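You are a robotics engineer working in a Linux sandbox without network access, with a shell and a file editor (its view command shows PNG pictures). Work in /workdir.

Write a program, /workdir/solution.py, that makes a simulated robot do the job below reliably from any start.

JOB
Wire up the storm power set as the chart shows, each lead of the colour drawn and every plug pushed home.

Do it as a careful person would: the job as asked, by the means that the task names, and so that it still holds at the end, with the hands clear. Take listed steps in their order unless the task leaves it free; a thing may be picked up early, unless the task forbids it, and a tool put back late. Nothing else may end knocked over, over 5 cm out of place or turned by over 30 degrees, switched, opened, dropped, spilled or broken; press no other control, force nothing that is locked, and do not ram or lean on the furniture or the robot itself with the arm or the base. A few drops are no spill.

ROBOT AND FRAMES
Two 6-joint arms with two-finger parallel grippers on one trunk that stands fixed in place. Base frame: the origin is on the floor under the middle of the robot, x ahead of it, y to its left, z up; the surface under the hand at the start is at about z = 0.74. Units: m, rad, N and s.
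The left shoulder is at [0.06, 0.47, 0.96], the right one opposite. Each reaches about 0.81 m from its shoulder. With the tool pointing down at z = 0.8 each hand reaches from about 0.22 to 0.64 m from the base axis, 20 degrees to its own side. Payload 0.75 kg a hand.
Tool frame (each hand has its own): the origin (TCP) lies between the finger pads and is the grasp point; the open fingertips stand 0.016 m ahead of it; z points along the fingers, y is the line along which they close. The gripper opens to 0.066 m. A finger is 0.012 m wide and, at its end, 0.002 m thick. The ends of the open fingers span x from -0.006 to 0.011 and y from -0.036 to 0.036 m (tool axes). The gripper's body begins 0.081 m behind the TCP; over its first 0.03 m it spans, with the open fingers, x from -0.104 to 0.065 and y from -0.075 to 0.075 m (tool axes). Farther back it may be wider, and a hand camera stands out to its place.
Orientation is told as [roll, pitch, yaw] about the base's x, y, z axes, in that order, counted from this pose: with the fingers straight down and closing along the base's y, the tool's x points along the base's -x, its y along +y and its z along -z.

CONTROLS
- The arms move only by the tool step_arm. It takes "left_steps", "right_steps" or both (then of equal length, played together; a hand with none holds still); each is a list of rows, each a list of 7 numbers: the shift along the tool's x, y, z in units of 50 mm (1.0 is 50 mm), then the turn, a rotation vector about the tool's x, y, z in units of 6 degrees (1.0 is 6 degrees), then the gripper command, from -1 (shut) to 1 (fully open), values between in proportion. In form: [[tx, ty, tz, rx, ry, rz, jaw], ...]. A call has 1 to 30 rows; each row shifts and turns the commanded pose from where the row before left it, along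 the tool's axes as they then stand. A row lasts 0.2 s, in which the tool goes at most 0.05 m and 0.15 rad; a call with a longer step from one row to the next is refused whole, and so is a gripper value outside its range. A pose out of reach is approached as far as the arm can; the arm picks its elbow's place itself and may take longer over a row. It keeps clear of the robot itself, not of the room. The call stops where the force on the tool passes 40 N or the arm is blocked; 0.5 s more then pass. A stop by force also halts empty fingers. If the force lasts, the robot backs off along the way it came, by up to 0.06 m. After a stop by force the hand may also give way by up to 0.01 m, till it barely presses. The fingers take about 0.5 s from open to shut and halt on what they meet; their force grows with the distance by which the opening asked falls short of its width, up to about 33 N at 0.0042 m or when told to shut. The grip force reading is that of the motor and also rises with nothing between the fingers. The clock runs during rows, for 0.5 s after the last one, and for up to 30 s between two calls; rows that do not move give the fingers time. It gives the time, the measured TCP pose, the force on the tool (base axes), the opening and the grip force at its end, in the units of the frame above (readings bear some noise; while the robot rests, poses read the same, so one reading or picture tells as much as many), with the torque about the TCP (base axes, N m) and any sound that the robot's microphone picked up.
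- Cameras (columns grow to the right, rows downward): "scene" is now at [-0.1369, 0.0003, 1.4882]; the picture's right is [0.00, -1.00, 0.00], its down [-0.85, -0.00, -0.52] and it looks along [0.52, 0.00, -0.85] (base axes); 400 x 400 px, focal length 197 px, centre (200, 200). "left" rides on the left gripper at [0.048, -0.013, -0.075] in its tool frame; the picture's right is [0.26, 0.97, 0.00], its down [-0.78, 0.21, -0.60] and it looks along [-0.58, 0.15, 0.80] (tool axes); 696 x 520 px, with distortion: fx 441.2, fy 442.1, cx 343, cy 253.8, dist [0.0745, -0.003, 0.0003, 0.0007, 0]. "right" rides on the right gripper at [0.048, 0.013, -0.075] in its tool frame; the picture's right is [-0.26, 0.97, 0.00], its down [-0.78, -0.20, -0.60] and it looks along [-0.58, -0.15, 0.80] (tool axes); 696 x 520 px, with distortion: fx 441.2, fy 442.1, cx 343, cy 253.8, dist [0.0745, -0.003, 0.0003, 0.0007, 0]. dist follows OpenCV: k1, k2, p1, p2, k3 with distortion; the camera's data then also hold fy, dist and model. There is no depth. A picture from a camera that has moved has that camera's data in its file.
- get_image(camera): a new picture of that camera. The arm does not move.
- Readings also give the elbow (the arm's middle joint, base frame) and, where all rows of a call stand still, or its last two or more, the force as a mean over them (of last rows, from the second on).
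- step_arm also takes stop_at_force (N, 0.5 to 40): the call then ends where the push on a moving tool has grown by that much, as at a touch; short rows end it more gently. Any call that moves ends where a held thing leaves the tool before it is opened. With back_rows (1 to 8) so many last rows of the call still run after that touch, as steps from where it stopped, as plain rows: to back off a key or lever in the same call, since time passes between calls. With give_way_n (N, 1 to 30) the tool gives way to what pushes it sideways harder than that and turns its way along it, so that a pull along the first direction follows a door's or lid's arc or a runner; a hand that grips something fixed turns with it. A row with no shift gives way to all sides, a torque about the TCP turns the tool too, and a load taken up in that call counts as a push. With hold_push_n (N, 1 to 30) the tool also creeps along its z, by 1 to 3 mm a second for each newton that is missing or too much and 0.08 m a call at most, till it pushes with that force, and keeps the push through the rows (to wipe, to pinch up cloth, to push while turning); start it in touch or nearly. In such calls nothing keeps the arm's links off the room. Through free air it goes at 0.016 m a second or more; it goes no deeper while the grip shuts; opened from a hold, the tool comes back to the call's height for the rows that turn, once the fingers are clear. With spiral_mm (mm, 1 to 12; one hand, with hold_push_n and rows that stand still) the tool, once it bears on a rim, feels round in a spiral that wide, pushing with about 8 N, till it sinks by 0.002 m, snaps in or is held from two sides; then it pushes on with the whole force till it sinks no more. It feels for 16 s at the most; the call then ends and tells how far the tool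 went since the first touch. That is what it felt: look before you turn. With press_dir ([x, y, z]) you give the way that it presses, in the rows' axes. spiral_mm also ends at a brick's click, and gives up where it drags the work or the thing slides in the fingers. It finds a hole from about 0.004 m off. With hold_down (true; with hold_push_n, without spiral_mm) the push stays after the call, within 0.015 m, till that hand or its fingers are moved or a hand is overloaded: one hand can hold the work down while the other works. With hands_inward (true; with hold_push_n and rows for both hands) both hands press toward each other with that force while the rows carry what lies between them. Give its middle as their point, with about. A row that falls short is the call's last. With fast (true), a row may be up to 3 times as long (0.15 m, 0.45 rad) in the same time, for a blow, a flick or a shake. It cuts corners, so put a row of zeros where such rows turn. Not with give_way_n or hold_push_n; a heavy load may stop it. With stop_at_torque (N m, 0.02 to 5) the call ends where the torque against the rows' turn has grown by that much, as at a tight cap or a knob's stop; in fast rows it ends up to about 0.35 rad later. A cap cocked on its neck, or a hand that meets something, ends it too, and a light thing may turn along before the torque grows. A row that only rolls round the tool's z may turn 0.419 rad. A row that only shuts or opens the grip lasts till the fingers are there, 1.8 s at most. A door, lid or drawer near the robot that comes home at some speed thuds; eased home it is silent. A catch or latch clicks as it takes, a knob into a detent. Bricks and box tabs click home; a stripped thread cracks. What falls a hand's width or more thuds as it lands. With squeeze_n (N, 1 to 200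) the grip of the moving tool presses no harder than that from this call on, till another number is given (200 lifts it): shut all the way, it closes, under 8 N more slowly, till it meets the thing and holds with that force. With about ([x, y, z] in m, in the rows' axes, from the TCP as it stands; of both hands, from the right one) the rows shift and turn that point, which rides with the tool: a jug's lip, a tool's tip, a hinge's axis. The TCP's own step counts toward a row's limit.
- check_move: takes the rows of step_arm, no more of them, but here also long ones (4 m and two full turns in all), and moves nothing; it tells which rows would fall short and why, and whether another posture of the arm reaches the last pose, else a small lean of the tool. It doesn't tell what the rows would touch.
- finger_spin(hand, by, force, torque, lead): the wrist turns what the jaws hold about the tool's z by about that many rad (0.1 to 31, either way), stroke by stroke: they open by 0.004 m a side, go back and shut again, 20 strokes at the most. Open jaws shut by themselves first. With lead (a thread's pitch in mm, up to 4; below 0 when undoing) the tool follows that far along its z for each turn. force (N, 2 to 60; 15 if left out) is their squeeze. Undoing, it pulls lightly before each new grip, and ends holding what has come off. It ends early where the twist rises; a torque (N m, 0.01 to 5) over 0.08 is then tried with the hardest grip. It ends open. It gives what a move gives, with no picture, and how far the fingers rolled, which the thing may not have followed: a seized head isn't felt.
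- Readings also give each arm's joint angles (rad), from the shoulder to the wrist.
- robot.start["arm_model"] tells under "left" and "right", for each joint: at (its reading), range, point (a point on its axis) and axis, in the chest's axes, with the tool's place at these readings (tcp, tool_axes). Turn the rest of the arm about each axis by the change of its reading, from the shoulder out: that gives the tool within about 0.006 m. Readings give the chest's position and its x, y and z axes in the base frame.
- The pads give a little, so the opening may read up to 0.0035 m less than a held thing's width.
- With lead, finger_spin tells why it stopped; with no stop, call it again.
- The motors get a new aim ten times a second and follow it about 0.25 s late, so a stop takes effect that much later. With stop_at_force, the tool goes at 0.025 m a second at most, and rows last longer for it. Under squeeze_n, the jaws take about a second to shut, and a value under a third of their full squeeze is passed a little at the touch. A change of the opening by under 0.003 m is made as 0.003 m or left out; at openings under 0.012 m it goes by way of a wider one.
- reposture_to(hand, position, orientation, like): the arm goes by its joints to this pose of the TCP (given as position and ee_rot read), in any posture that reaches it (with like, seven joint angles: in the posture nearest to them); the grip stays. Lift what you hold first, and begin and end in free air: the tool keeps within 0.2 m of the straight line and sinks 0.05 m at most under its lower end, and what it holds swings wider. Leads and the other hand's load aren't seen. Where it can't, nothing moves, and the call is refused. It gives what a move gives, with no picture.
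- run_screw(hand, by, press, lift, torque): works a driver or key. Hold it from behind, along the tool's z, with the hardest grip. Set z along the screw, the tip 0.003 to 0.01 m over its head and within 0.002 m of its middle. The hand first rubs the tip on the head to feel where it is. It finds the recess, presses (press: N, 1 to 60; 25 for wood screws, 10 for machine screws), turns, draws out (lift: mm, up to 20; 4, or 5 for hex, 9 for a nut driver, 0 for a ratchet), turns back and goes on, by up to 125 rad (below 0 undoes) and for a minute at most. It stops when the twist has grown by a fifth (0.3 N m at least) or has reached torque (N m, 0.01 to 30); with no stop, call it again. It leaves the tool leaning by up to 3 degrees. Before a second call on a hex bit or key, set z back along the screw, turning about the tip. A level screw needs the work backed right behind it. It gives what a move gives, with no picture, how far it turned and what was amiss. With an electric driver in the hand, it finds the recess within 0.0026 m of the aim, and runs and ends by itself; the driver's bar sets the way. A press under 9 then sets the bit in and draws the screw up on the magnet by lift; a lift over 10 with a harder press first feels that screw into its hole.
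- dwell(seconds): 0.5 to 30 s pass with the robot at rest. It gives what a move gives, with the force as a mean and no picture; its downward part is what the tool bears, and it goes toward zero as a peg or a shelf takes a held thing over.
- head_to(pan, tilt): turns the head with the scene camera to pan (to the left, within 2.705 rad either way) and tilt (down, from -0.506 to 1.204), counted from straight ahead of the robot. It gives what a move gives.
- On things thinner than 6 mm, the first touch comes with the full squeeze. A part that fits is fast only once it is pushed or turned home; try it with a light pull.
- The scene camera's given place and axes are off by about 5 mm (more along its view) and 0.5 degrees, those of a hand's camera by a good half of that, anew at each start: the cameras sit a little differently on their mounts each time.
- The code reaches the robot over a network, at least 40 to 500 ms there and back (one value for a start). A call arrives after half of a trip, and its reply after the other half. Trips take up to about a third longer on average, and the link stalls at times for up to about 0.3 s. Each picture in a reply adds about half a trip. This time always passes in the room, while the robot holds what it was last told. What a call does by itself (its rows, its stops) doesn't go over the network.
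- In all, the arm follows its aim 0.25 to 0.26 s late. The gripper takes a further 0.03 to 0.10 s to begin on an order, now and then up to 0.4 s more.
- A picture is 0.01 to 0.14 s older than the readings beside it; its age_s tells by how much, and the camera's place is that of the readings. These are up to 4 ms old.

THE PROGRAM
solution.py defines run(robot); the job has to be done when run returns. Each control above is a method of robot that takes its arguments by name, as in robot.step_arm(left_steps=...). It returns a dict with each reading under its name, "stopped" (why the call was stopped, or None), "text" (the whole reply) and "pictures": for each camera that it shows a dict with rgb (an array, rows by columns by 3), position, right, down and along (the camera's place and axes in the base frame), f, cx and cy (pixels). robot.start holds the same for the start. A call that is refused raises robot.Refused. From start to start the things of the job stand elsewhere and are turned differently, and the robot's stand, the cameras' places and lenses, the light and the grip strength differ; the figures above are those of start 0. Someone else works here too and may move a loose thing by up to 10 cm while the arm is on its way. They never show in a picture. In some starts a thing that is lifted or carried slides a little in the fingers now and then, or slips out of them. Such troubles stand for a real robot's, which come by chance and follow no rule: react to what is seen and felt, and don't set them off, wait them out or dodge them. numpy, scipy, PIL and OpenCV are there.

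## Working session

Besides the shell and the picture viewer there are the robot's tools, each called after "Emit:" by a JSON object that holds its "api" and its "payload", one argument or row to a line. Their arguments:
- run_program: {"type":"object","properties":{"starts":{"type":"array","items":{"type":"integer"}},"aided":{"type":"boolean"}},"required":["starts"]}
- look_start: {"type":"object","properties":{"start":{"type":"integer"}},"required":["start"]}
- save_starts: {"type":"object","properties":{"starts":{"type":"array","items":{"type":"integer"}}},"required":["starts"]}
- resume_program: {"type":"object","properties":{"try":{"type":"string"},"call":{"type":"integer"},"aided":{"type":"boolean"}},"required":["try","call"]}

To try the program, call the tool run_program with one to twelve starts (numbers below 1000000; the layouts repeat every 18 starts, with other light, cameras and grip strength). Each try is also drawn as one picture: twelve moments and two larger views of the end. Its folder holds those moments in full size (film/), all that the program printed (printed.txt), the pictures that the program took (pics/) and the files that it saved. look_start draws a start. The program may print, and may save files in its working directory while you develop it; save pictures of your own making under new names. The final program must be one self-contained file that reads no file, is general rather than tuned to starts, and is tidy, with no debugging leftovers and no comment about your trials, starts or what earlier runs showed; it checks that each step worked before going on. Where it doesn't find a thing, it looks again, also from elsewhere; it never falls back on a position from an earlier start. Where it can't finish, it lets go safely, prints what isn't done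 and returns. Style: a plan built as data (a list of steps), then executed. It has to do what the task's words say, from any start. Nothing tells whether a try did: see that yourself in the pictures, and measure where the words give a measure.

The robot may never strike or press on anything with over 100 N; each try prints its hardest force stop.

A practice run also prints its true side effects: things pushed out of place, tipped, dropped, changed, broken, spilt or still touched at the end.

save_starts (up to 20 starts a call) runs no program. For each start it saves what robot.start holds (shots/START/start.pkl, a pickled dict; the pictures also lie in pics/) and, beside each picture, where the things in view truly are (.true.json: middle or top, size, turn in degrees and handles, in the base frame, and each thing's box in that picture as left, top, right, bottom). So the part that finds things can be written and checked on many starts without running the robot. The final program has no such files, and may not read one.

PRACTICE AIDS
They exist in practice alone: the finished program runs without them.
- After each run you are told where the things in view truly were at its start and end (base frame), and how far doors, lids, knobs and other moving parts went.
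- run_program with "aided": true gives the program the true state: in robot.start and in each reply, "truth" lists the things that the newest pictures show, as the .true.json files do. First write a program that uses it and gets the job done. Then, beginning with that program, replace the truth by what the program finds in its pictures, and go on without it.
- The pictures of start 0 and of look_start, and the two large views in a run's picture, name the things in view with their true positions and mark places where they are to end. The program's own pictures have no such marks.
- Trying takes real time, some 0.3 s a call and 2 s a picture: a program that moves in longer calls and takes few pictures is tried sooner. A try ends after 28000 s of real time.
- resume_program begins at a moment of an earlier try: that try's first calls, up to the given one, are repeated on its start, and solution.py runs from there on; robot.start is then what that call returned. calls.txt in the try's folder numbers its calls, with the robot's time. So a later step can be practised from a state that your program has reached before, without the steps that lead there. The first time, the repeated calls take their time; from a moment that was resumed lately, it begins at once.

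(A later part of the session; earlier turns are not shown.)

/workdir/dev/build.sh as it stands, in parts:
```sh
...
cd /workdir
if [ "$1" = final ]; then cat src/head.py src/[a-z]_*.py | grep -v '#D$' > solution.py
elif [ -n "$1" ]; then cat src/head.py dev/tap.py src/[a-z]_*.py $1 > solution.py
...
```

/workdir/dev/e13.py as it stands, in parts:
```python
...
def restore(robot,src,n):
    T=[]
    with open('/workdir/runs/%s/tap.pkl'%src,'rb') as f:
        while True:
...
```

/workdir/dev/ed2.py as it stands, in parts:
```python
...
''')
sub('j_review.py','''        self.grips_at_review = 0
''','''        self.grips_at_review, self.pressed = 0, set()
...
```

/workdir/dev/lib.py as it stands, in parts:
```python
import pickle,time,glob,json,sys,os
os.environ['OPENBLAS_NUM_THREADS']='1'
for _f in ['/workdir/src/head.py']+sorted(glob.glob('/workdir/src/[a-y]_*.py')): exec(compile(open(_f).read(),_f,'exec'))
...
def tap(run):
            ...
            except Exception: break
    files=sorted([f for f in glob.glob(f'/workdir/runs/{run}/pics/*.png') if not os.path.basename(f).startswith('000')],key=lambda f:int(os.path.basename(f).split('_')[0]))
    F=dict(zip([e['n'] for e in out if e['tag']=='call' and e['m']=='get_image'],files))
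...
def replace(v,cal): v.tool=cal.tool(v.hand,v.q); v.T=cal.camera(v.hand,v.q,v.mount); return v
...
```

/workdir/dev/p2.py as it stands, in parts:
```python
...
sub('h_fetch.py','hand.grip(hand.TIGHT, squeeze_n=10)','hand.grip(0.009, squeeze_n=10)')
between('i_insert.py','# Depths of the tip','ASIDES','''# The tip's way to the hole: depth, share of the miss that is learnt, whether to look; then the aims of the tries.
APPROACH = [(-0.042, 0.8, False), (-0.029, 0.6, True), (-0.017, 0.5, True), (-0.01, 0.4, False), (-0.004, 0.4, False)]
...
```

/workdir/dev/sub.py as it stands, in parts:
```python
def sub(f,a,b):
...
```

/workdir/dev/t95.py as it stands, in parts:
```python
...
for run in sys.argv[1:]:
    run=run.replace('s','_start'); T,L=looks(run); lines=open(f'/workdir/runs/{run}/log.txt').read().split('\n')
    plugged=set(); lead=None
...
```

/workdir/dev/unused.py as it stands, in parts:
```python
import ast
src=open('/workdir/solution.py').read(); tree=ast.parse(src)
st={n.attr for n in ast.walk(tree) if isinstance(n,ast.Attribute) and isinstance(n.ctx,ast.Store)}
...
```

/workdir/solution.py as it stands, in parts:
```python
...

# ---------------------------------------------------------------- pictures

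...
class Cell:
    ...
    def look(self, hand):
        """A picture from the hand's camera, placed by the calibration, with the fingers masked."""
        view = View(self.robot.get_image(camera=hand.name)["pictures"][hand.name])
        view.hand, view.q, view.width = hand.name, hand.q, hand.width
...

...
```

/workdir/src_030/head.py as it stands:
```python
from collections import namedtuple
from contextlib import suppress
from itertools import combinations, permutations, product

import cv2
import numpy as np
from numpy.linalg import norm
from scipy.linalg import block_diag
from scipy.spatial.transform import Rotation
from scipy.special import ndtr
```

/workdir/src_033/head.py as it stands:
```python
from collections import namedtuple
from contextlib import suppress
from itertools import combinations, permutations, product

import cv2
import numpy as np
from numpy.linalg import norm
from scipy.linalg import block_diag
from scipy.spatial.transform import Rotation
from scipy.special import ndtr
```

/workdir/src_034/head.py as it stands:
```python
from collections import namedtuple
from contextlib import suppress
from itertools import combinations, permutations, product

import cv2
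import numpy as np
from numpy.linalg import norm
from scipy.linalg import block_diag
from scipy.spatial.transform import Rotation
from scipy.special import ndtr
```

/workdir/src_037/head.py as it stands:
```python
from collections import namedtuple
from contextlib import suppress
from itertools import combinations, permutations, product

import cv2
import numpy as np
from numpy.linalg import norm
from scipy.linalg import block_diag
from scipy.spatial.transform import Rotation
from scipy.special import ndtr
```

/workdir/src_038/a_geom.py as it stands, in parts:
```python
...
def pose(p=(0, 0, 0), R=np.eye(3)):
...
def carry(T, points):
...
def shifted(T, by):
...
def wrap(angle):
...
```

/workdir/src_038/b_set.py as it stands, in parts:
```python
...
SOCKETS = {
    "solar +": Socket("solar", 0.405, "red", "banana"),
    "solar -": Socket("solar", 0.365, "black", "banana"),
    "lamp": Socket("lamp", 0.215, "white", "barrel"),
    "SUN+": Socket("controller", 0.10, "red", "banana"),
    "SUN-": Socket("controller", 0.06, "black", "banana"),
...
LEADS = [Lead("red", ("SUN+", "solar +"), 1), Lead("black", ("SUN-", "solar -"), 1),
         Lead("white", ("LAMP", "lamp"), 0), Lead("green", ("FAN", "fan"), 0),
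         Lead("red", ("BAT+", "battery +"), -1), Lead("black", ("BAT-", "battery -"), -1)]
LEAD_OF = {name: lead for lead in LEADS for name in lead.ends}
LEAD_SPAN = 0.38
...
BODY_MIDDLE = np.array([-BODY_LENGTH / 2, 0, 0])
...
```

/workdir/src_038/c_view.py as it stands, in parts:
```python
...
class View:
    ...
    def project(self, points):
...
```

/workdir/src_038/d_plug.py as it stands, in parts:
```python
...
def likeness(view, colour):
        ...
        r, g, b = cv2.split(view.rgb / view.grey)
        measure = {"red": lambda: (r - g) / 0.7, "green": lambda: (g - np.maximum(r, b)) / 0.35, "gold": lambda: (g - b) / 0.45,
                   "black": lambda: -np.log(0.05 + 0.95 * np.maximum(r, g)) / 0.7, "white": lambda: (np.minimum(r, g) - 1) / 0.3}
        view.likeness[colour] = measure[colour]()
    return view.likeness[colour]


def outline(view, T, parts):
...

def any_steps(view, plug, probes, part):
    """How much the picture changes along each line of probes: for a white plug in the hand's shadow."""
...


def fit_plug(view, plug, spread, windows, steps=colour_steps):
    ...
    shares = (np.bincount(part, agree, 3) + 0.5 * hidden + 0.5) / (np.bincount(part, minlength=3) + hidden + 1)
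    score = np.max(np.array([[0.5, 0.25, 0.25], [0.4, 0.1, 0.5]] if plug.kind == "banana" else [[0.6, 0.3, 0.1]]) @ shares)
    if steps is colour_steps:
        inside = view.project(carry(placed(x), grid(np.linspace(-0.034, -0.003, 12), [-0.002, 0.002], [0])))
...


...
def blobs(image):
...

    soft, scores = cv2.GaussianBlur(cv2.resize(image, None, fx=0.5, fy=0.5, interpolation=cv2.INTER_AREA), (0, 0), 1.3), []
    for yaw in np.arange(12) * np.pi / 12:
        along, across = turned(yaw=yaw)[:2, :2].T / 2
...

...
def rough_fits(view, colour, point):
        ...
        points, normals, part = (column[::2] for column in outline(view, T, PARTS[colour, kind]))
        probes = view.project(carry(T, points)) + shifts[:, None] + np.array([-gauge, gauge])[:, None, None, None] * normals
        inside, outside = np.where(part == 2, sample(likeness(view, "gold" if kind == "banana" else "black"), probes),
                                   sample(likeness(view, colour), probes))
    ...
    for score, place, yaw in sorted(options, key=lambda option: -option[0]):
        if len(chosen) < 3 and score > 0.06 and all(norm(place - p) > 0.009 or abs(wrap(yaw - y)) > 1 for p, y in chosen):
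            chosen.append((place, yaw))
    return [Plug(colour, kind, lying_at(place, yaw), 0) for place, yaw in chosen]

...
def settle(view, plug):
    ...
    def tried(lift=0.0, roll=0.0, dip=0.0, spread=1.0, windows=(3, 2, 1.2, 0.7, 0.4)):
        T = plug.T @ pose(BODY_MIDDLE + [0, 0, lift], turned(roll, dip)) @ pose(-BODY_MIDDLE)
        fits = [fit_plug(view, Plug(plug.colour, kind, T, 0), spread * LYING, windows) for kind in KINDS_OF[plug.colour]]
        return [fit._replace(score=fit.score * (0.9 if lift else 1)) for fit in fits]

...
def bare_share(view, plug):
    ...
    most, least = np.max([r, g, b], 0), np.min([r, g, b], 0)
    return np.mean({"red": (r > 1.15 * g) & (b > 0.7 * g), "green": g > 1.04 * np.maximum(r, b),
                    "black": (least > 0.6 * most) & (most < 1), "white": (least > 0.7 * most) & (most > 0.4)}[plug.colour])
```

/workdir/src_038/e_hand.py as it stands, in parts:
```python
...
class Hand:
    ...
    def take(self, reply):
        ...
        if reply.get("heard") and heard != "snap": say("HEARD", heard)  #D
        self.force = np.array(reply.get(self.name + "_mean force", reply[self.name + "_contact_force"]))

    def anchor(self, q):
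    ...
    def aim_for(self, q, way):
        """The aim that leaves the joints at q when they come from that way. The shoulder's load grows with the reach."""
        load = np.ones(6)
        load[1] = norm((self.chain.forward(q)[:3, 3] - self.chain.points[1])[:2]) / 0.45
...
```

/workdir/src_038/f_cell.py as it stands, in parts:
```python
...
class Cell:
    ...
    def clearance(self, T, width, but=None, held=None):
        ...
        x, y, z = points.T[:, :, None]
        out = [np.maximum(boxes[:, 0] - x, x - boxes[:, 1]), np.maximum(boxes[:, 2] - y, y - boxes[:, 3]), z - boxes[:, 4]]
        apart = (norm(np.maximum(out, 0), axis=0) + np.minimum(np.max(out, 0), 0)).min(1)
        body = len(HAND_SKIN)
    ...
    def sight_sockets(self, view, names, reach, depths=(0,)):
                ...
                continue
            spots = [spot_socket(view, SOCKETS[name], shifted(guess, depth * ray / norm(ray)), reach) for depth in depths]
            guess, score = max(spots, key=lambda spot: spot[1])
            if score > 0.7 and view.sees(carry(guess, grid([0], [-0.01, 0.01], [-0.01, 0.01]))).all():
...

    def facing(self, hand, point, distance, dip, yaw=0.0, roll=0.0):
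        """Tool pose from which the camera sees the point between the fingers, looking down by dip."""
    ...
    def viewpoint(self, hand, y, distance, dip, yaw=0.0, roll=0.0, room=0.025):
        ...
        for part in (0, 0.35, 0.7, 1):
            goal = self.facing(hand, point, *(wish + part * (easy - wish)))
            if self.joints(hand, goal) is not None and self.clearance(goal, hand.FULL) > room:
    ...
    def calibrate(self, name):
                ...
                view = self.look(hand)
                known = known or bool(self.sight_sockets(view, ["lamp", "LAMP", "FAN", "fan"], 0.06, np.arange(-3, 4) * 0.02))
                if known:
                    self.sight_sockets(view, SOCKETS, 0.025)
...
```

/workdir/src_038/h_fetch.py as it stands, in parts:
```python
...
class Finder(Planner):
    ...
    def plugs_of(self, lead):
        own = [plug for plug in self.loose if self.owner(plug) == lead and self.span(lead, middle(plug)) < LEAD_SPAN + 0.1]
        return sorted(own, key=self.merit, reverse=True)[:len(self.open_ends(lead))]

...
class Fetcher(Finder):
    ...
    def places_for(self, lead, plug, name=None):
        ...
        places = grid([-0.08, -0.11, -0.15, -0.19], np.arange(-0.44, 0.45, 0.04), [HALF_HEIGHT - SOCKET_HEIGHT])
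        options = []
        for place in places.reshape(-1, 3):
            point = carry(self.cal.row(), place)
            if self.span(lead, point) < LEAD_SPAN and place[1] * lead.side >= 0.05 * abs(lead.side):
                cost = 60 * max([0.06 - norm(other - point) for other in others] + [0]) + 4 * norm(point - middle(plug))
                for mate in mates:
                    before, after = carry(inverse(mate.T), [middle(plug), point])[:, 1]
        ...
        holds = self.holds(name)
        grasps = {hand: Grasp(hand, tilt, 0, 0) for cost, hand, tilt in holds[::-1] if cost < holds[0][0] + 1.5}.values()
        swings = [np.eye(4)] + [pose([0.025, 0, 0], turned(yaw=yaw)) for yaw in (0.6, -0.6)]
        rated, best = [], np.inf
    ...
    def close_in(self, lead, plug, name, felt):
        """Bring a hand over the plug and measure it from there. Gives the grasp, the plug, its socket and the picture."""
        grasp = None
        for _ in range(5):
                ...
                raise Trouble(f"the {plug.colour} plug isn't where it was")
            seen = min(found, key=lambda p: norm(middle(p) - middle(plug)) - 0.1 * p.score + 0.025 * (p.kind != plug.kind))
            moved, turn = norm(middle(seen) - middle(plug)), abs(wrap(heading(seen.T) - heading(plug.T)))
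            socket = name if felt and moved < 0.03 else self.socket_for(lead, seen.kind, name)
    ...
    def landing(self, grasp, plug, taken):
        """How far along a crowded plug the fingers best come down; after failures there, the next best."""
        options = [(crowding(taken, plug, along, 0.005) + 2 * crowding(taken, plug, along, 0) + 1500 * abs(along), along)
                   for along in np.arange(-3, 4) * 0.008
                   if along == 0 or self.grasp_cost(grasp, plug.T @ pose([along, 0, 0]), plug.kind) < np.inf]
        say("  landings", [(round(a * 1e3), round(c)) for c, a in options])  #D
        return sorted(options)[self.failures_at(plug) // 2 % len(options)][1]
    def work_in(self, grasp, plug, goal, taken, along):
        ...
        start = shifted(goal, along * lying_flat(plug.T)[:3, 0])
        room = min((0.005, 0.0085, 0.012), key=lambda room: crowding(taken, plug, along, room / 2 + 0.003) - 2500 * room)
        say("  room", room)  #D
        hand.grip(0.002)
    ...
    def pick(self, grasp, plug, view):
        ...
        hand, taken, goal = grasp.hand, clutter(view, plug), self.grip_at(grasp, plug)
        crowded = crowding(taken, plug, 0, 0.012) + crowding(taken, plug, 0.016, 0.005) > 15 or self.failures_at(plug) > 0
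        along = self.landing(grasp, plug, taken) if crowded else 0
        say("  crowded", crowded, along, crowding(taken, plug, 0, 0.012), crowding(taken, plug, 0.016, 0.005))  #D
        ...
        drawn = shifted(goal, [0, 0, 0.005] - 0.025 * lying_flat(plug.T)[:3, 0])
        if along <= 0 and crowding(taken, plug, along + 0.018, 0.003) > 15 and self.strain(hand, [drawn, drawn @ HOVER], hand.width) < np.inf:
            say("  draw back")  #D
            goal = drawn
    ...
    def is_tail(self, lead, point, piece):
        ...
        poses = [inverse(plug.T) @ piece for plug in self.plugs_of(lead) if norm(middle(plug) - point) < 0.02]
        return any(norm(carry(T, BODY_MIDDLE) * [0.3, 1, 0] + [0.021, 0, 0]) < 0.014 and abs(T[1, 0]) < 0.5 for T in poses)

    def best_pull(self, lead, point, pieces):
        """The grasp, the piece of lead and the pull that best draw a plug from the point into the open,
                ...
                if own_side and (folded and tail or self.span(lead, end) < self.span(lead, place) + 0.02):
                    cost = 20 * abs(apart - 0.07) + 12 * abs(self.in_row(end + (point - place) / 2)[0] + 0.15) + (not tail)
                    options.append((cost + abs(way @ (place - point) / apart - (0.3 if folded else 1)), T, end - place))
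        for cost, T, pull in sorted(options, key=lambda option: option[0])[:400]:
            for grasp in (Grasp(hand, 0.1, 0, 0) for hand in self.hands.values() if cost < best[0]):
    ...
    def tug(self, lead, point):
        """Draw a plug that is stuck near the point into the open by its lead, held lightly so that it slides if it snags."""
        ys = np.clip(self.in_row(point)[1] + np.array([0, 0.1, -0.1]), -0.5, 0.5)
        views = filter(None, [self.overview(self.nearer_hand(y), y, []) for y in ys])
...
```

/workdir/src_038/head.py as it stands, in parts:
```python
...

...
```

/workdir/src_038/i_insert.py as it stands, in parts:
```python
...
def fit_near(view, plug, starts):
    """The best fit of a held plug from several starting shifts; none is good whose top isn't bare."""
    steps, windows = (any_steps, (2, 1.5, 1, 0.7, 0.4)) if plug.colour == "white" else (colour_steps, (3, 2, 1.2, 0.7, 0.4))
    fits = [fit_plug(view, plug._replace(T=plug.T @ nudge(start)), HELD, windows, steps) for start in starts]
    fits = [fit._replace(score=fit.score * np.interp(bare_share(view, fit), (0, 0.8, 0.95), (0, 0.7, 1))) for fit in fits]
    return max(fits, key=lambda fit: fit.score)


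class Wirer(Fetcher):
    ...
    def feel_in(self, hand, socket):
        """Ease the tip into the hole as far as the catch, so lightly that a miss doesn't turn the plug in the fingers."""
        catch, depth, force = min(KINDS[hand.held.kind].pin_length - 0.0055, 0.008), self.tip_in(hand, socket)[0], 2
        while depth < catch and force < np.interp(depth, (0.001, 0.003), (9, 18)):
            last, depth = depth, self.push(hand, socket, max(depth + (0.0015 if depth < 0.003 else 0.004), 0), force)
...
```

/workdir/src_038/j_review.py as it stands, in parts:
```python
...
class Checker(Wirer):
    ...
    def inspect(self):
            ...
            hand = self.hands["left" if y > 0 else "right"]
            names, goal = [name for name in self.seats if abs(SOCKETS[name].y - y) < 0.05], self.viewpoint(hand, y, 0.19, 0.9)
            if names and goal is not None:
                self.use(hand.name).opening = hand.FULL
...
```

```bash
cd /workdir && cat dev/sub.py && cat > /tmp/ed1.py <<'E'
import sys; sys.path.insert(0,'dev')
from sub import *
h=open('src/head.py').read()
open('src/head.py','w').write('''"""Wires up the storm power set as its chart shows.

The scene camera finds the row of devices. The hand cameras then measure the sockets, which also
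calibrates the arms, and find the loose plugs. Each plug is picked up, measured in the fingers, led
to its socket by sight and pushed until it snaps home; at the end every socket is looked at again.
The plan is at the end of this file.
"""
'''+h)
sub('d_plug','''        measure = {"red": lambda: (r - g) / 0.7, "green": lambda: (g - np.maximum(r, b)) / 0.35, "gold": lambda: (g - b) / 0.45,
                   "black": lambda: -np.log(0.05 + 0.95 * np.maximum(r, g)) / 0.7, "white": lambda: (np.minimum(r, g) - 1) / 0.3}
''','''        measure = {"red": lambda: (r - g) / 0.7,
                   "green": lambda: (g - np.maximum(r, b)) / 0.35,
                   "gold": lambda: (g - b) / 0.45,
                   "black": lambda: -np.log(0.05 + 0.95 * np.maximum(r, g)) / 0.7,
                   "white": lambda: (np.minimum(r, g) - 1) / 0.3}
''')
sub('d_plug','''    score = np.max(np.array([[0.5, 0.25, 0.25], [0.4, 0.1, 0.5]] if plug.kind == "banana" else [[0.6, 0.3, 0.1]]) @ shares)
''','''    weightings = [[0.5, 0.25, 0.25], [0.4, 0.1, 0.5]] if plug.kind == "banana" else [[0.6, 0.3, 0.1]]
    score = np.max(np.array(weightings) @ shares)
''')
sub('d_plug','''    soft, scores = cv2.GaussianBlur(cv2.resize(image, None, fx=0.5, fy=0.5, interpolation=cv2.INTER_AREA), (0, 0), 1.3), []
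''','''    small = cv2.resize(image, None, fx=0.5, fy=0.5, interpolation=cv2.INTER_AREA)
    soft, scores = cv2.GaussianBlur(small, (0, 0), 1.3), []
''')
sub('d_plug','''        probes = view.project(carry(T, points)) + shifts[:, None] + np.array([-gauge, gauge])[:, None, None, None] * normals
''','''        edge = view.project(carry(T, points)) + shifts[:, None]
        probes = np.array([edge - gauge * normals, edge + gauge * normals])
''')
sub('d_plug','''        if len(chosen) < 3 and score > 0.06 and all(norm(place - p) > 0.009 or abs(wrap(yaw - y)) > 1 for p, y in chosen):
            chosen.append((place, yaw))
''','''        if len(chosen) == 3 or score <= 0.06:
            break
        if all(norm(place - p) > 0.009 or abs(wrap(yaw - y)) > 1 for p, y in chosen):
            chosen.append((place, yaw))
''')
sub('d_plug','''        fits = [fit_plug(view, Plug(plug.colour, kind, T, 0), spread * LYING, windows) for kind in KINDS_OF[plug.colour]]
''','''        fits = [fit_plug(view, plug._replace(kind=kind, T=T), spread * LYING, windows)
                for kind in KINDS_OF[plug.colour]]
''')
sub('d_plug','''    return np.mean({"red": (r > 1.15 * g) & (b > 0.7 * g), "green": g > 1.04 * np.maximum(r, b),
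                    "black": (least > 0.6 * most) & (most < 1), "white": (least > 0.7 * most) & (most > 0.4)}[plug.colour])
''','''    shows = {"red": (r > 1.15 * g) & (b > 0.7 * g), "green": g > 1.04 * np.maximum(r, b),
             "black": (least > 0.6 * most) & (most < 1), "white": (least > 0.7 * most) & (most > 0.4)}
    return np.mean(shows[plug.colour])
''')
sub('d_plug','''def any_steps(view, plug, probes, part):''','''def any_steps(view, _plug, probes, _part):''')
sub('e_hand','''        """The aim that leaves the joints at q when they come from that way. The shoulder's load grows with the reach."""
''','''        """The aim that leaves the joints at q when they come from that way; the shoulder's load grows with reach."""
''')
sub('e_hand','''reply[self.name + "_contact_force"]))
''','''reply[self.name + "_contact_force"]))  #D
''')
sub('f_cell','''        out = [np.maximum(boxes[:, 0] - x, x - boxes[:, 1]), np.maximum(boxes[:, 2] - y, y - boxes[:, 3]), z - boxes[:, 4]]
''','''        x0, x1, y0, y1, top = boxes.T
        out = [np.maximum(x0 - x, x - x1), np.maximum(y0 - y, y - y1), z - top]
''')
sub('f_cell','''            spots = [spot_socket(view, SOCKETS[name], shifted(guess, depth * ray / norm(ray)), reach) for depth in depths]
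''','''            guesses = [shifted(guess, depth * ray / norm(ray)) for depth in depths]
            spots = [spot_socket(view, SOCKETS[name], T, reach) for T in guesses]
''')
sub('f_cell','''                known = known or bool(self.sight_sockets(view, ["lamp", "LAMP", "FAN", "fan"], 0.06, np.arange(-3, 4) * 0.02))
''','''                known = known or bool(self.sight_sockets(view, UNIQUE, 0.06, np.arange(-3, 4) * 0.02))
''')
sub('b_set','''LEAD_OF = {''','''UNIQUE = [name for lead in LEADS for name in lead.ends if lead.side == 0]
LEAD_OF = {''')
sub('f_cell','def facing(self, hand, point,','def facing(self, point,')
sub('f_cell','self.facing(hand, point,','self.facing(point,')
sub('h_fetch','''        own = [plug for plug in self.loose if self.owner(plug) == lead and self.span(lead, middle(plug)) < LEAD_SPAN + 0.1]
''','''        """The likeliest sightings of the lead's loose plugs, as many as it has open ends."""
        own = [plug for plug in self.loose
               if self.owner(plug) == lead and self.span(lead, middle(plug)) < LEAD_SPAN + 0.1]
''')
sub('h_fetch','''        grasps = {hand: Grasp(hand, tilt, 0, 0) for cost, hand, tilt in holds[::-1] if cost < holds[0][0] + 1.5}.values()
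''','''        easiest = {hand: tilt for cost, hand, tilt in holds[::-1] if cost < holds[0][0] + 1.5}
        grasps = [Grasp(hand, tilt, 0, 0) for hand, tilt in easiest.items()]
''')
sub('h_fetch','''        """Bring a hand over the plug and measure it from there. Gives the grasp, the plug, its socket and the picture."""
''','''        """Bring a hand over the plug and measure it from there; a kind that the fingers have felt is
        not doubted. Gives the grasp, the plug, its socket and the picture."""
''')
sub('h_fetch','''            seen = min(found, key=lambda p: norm(middle(p) - middle(plug)) - 0.1 * p.score + 0.025 * (p.kind != plug.kind))
''','''            unlike = [norm(middle(p) - middle(plug)) - 0.1 * p.score + 0.025 * (p.kind != plug.kind) for p in found]
            seen = found[np.argmin(unlike)]
''')
sub('h_fetch','''        options = [(crowding(taken, plug, along, 0.005) + 2 * crowding(taken, plug, along, 0) + 1500 * abs(along), along)
                   for along in np.arange(-3, 4) * 0.008
                   if along == 0 or self.grasp_cost(grasp, plug.T @ pose([along, 0, 0]), plug.kind) < np.inf]
''','''        options = []
        for along in np.arange(-3, 4) * 0.008:
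            if along == 0 or self.grasp_cost(grasp, plug.T @ pose([along, 0, 0]), plug.kind) < np.inf:
                crowd = crowding(taken, plug, along, 0.005) + 2 * crowding(taken, plug, along, 0)
                options.append((crowd + 1500 * abs(along), along))
''')
sub('h_fetch','''        room = min((0.005, 0.0085, 0.012), key=lambda room: crowding(taken, plug, along, room / 2 + 0.003) - 2500 * room)
''','''        room = min((0.005, 0.0085, 0.012), key=lambda r: crowding(taken, plug, along, r / 2 + 0.003) - 2500 * r)
''')
sub('h_fetch','''        crowded = crowding(taken, plug, 0, 0.012) + crowding(taken, plug, 0.016, 0.005) > 15 or self.failures_at(plug) > 0
''','''        crowd = crowding(taken, plug, 0, 0.012) + crowding(taken, plug, 0.016, 0.005)
        crowded = crowd > 15 or self.failures_at(plug) > 0
''')
sub('h_fetch','''        if along <= 0 and crowding(taken, plug, along + 0.018, 0.003) > 15 and self.strain(hand, [drawn, drawn @ HOVER], hand.width) < np.inf:
''','''        covered = along <= 0 and crowding(taken, plug, along + 0.018, 0.003) > 15
        if covered and self.strain(hand, [drawn, drawn @ HOVER], hand.width) < np.inf:
''')
sub('h_fetch','''        return any(norm(carry(T, BODY_MIDDLE) * [0.3, 1, 0] + [0.021, 0, 0]) < 0.014 and abs(T[1, 0]) < 0.5 for T in poses)
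''','''        return any(norm(carry(T, BODY_MIDDLE) * [0.3, 1, 0] + [0.021, 0, 0]) < 0.014 and abs(T[1, 0]) < 0.5
                   for T in poses)
''')
sub('h_fetch','''                    cost = 20 * abs(apart - 0.07) + 12 * abs(self.in_row(end + (point - place) / 2)[0] + 0.15) + (not tail)
                    options.append((cost + abs(way @ (place - point) / apart - (0.3 if folded else 1)), T, end - place))
''','''                    off_middle = abs(self.in_row(end + (point - place) / 2)[0] + 0.15)
                    askew = abs(way @ (place - point) / apart - (0.3 if folded else 1))
                    options.append((20 * abs(apart - 0.07) + 12 * off_middle + (not tail) + askew, T, end - place))
''')
sub('h_fetch','''        """Draw a plug that is stuck near the point into the open by its lead, held lightly so that it slides if it snags."""
''','''        """Draw a plug that is stuck near the point into the open by its lead. That is held lightly,
        so that it slides in the fingers if it snags."""
''')
sub('i_insert','''    steps, windows = (any_steps, (2, 1.5, 1, 0.7, 0.4)) if plug.colour == "white" else (colour_steps, (3, 2, 1.2, 0.7, 0.4))
''','''    white = plug.colour == "white"
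    steps, windows = (any_steps, (2, 1.5, 1, 0.7, 0.4)) if white else (colour_steps, (3, 2, 1.2, 0.7, 0.4))
''')
sub('i_insert','''    fits = [fit._replace(score=fit.score * np.interp(bare_share(view, fit), (0, 0.8, 0.95), (0, 0.7, 1))) for fit in fits]
''','''    fits = [fit._replace(score=fit.score * np.interp(bare_share(view, fit), (0, 0.8, 0.95), (0, 0.7, 1)))
            for fit in fits]
''')
sub('i_insert','''        """Ease the tip into the hole as far as the catch, so lightly that a miss doesn't turn the plug in the fingers."""
''','''        """Ease the tip into the hole as far as the catch, so lightly that a miss doesn't turn the plug
        in the fingers. Gives whether it got there."""
''')
sub('j_review','''            names, goal = [name for name in self.seats if abs(SOCKETS[name].y - y) < 0.05], self.viewpoint(hand, y, 0.19, 0.9)
''','''            names = [name for name in self.seats if abs(SOCKETS[name].y - y) < 0.05]
            goal = self.viewpoint(hand, y, 0.19, 0.9)
''')
E
python3 /tmp/ed1.py && dev/build.sh final && python3 dev/unused.py; grep -n "facing(" dev/*.py src/*.py | head
```

```text
def sub(f,a,b):
    f='/workdir/src/'+f if '/' not in f else f
    s=open(f).read(); assert s.count(a)==1,(f,a,s.count(a)); open(f,'w').write(s.replace(a,b))
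def between(f,a,b,new):
    f='/workdir/src/'+f if '/' not in f else f
    s=open(f).read(); assert s.count(a)==1,(f,a,s.count(a)); i=s.index(a); j=len(s) if b is None else s.index(b,i+1); open(f,'w').write(s[:i]+new+s[j:])
dev/t13.py:9:        g=c.facing(hand,carry(c.cal.row(),[0,y*hand.side,0]),distance,dip,yaw*hand.side,roll*hand.side); t=time.time()
src/f_cell.py:175:    def facing(self, hand, point, distance, dip, yaw=0.0, roll=0.0):
src/f_cell.py:204:            goal = self.facing(hand, point, *(wish + part * (easy - wish)))Traceback (most recent call last):
  File "/tmp/ed1.py", line 12, in <module>
    sub('d_plug','''        measure = {"red": lambda: (r - g) / 0.7, "green": lambda: (g - np.maximum(r, b)) / 0.35, "gold": lambda: (g - b) / 0.45,
    ~~~^^^^^^^^^^^^^^^^^^^^^^^^^^^^^^^^^^^^^^^^^^^^^^^^^^^^^^^^^^^^^^^^^^^^^^^^^^^^^^^^^^^^^^^^^^^^^^^^^^^^^^^^^^^^^^^^^^^^^^^^^^^^^^^^^^^^^^^^^^^^^
                       "black": lambda: -np.log(0.05 + 0.95 * np.maximum(r, g)) / 0.7, "white": lambda: (np.minimum(r, g) - 1) / 0.3}
                       ^^^^^^^^^^^^^^^^^^^^^^^^^^^^^^^^^^^^^^^^^^^^^^^^^^^^^^^^^^^^^^^^^^^^^^^^^^^^^^^^^^^^^^^^^^^^^^^^^^^^^^^^^^^^^^
    ...<4 lines>...
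                       "white": lambda: (np.minimum(r, g) - 1) / 0.3}
                       ^^^^^^^^^^^^^^^^^^^^^^^^^^^^^^^^^^^^^^^^^^^^^^
    ''')
    ^^^^
  File "/workdir/dev/sub.py", line 3, in sub
    s=open(f).read(); assert s.count(a)==1,(f,a,s.count(a)); open(f,'w').write(s.replace(a,b))
      ~~~~^^^
FileNotFoundError: [Errno 2] No such file or directory: '/workdir/src/d_plug'
```

```bash
cd /workdir && cp src_038/head.py src/head.py && sed -i -E "s/^sub\('([a-z]_[a-z]+)',/sub('\1.py',/" /tmp/ed1.py && python3 /tmp/ed1.py && dev/build.sh final && python3 dev/unused.py; diff -r src src_038 | grep -c '^[<>]'
```

```text
1962 solution.py
attrs never read set()
any_steps 539 {'_plug', '_part'}
106
```

```bash
cd /workdir && cat runs/038_start260/pics/714_left.json | head -40; cat > dev/replay.py <<'E'
# replay a recorded dev run against /workdir/solution.py; reports the first call that differs
import sys,os,pickle,glob,json,importlib.util
os.environ['OPENBLAS_NUM_THREADS']='1'
import numpy as np,cv2
cv2.setNumThreads(1)
run='/workdir/runs/'+sys.argv[1].replace('s','_start')
T=[]
with open(run+'/tap.pkl','rb') as f:
    while True:
        try: T.append(pickle.load(f))
        except Exception: break
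calls=[e for e in T if e['tag']=='call']
files=iter(sorted([f for f in glob.glob(run+'/pics/*.png') if not os.path.basename(f).startswith('000')],key=lambda f:int(os.path.basename(f).split('_')[0])))
class Diverged(BaseException): pass
class Fake:
    class Refused(Exception): pass
    start=T[0]['reply']; i=0; worst=0
    def __getattr__(s,m):
        def f(**k):
            if s.i>=len(calls): raise Diverged('past the end')
            e=calls[s.i]; s.i+=1
            if e['m']!=m or e['k'].keys()!=k.keys(): raise Diverged(f"call {s.i}: {m} {list(k)} vs {e['m']} {list(e['k'])}")
            for a in k:
                if isinstance(k[a],str): ok=k[a]==e['k'][a]
                else:
                    ok=np.shape(k[a])==np.shape(e['k'][a])
                    if ok: d=np.abs(np.array(k[a],float)-np.array(e['k'][a],float)).max(); s.worst=max(s.worst,d); ok=d<0.02
                if not ok: raise Diverged(f"call {s.i}: {m} {a}")
            r=dict(e['reply'])
            if m=='get_image':
                p=next(files); d=json.load(open(p[:-3]+'json')); d['rgb']=cv2.imread(p)[:,:,::-1].copy(); r['pictures']={k['camera']:d}
            return r
        return f
spec=importlib.util.spec_from_file_location('sol',sys.argv[2] if len(sys.argv)>2 else '/workdir/solution.py'); M=importlib.util.module_from_spec(spec); spec.loader.exec_module(M)
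os.makedirs('/tmp/replay',exist_ok=True); os.chdir('/tmp/replay')
R=Fake()
try: M.run(R); print(sys.argv[1],'same for all',R.i,'of',len(calls),'calls; worst',R.worst)
except Diverged as d: print(sys.argv[1],'DIVERGED',d,'of',len(calls),'worst',R.worst)
E
nproc; for s in 260 254 261 268; do (timeout 560 python3 dev/replay.py 038s$s > /tmp/rp$s.txt 2>&1 &) ; done; sleep 200; tail -n 3 /tmp/rp2*.txt
```

```text
{"position": [0.3792, 0.3174, 0.934], "right": [-0.316, 0.9486, 0.016], "down": [0.7947, 0.2555, 0.5506], "along": [0.5181, 0.1867, -0.8347], "f": 441.2, "cx": 343.0, "cy": 253.8, "fy": 442.1, "dist": [0.0745, -0.003, 0.0003, 0.0007, 0], "model": "radial", "age_s": 0.047}2
==> /tmp/rp254.txt <==
038s254 DIVERGED call 196: step_arm ['left_steps'] vs get_image ['camera'] of 474 worst 0

==> /tmp/rp260.txt <==

==> /tmp/rp261.txt <==

==> /tmp/rp268.txt <==
```

```bash
cd /workdir && python3 - <<'E'
s=open('dev/replay.py').read()
s=s.replace("            e=calls[s.i]; s.i+=1\n","            while calls[s.i]['m']=='get_image'!=m: s.i+=1; next(files)\n            e=calls[s.i]; s.i+=1\n")
open('dev/replay.py','w').write(s)
E
sleep 120; tail -n 3 /tmp/rp2*.txt; time timeout 400 python3 dev/replay.py 038s254
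```

```text
==> /tmp/rp254.txt <==
038s254 DIVERGED call 196: step_arm ['left_steps'] vs get_image ['camera'] of 474 worst 0

==> /tmp/rp260.txt <==
038s260 DIVERGED call 414: step_arm ['right_steps'] vs get_image ['camera'] of 661 worst 9.710719936495416e-10

==> /tmp/rp261.txt <==
All twelve plugs are home.
038s261 same for all 487 of 487 calls; worst 0

==> /tmp/rp268.txt <==
All twelve plugs are home.
038s268 same for all 483 of 483 calls; worst 0
All twelve plugs are home.
038s254 same for all 474 of 474 calls; worst 0
real	1m44.720s
user	1m42.262s
sys	0m2.269s
```

```bash
cd /workdir && cp -r src src_039 && cp solution.py solution_039.py
```

```text
(no output)
```

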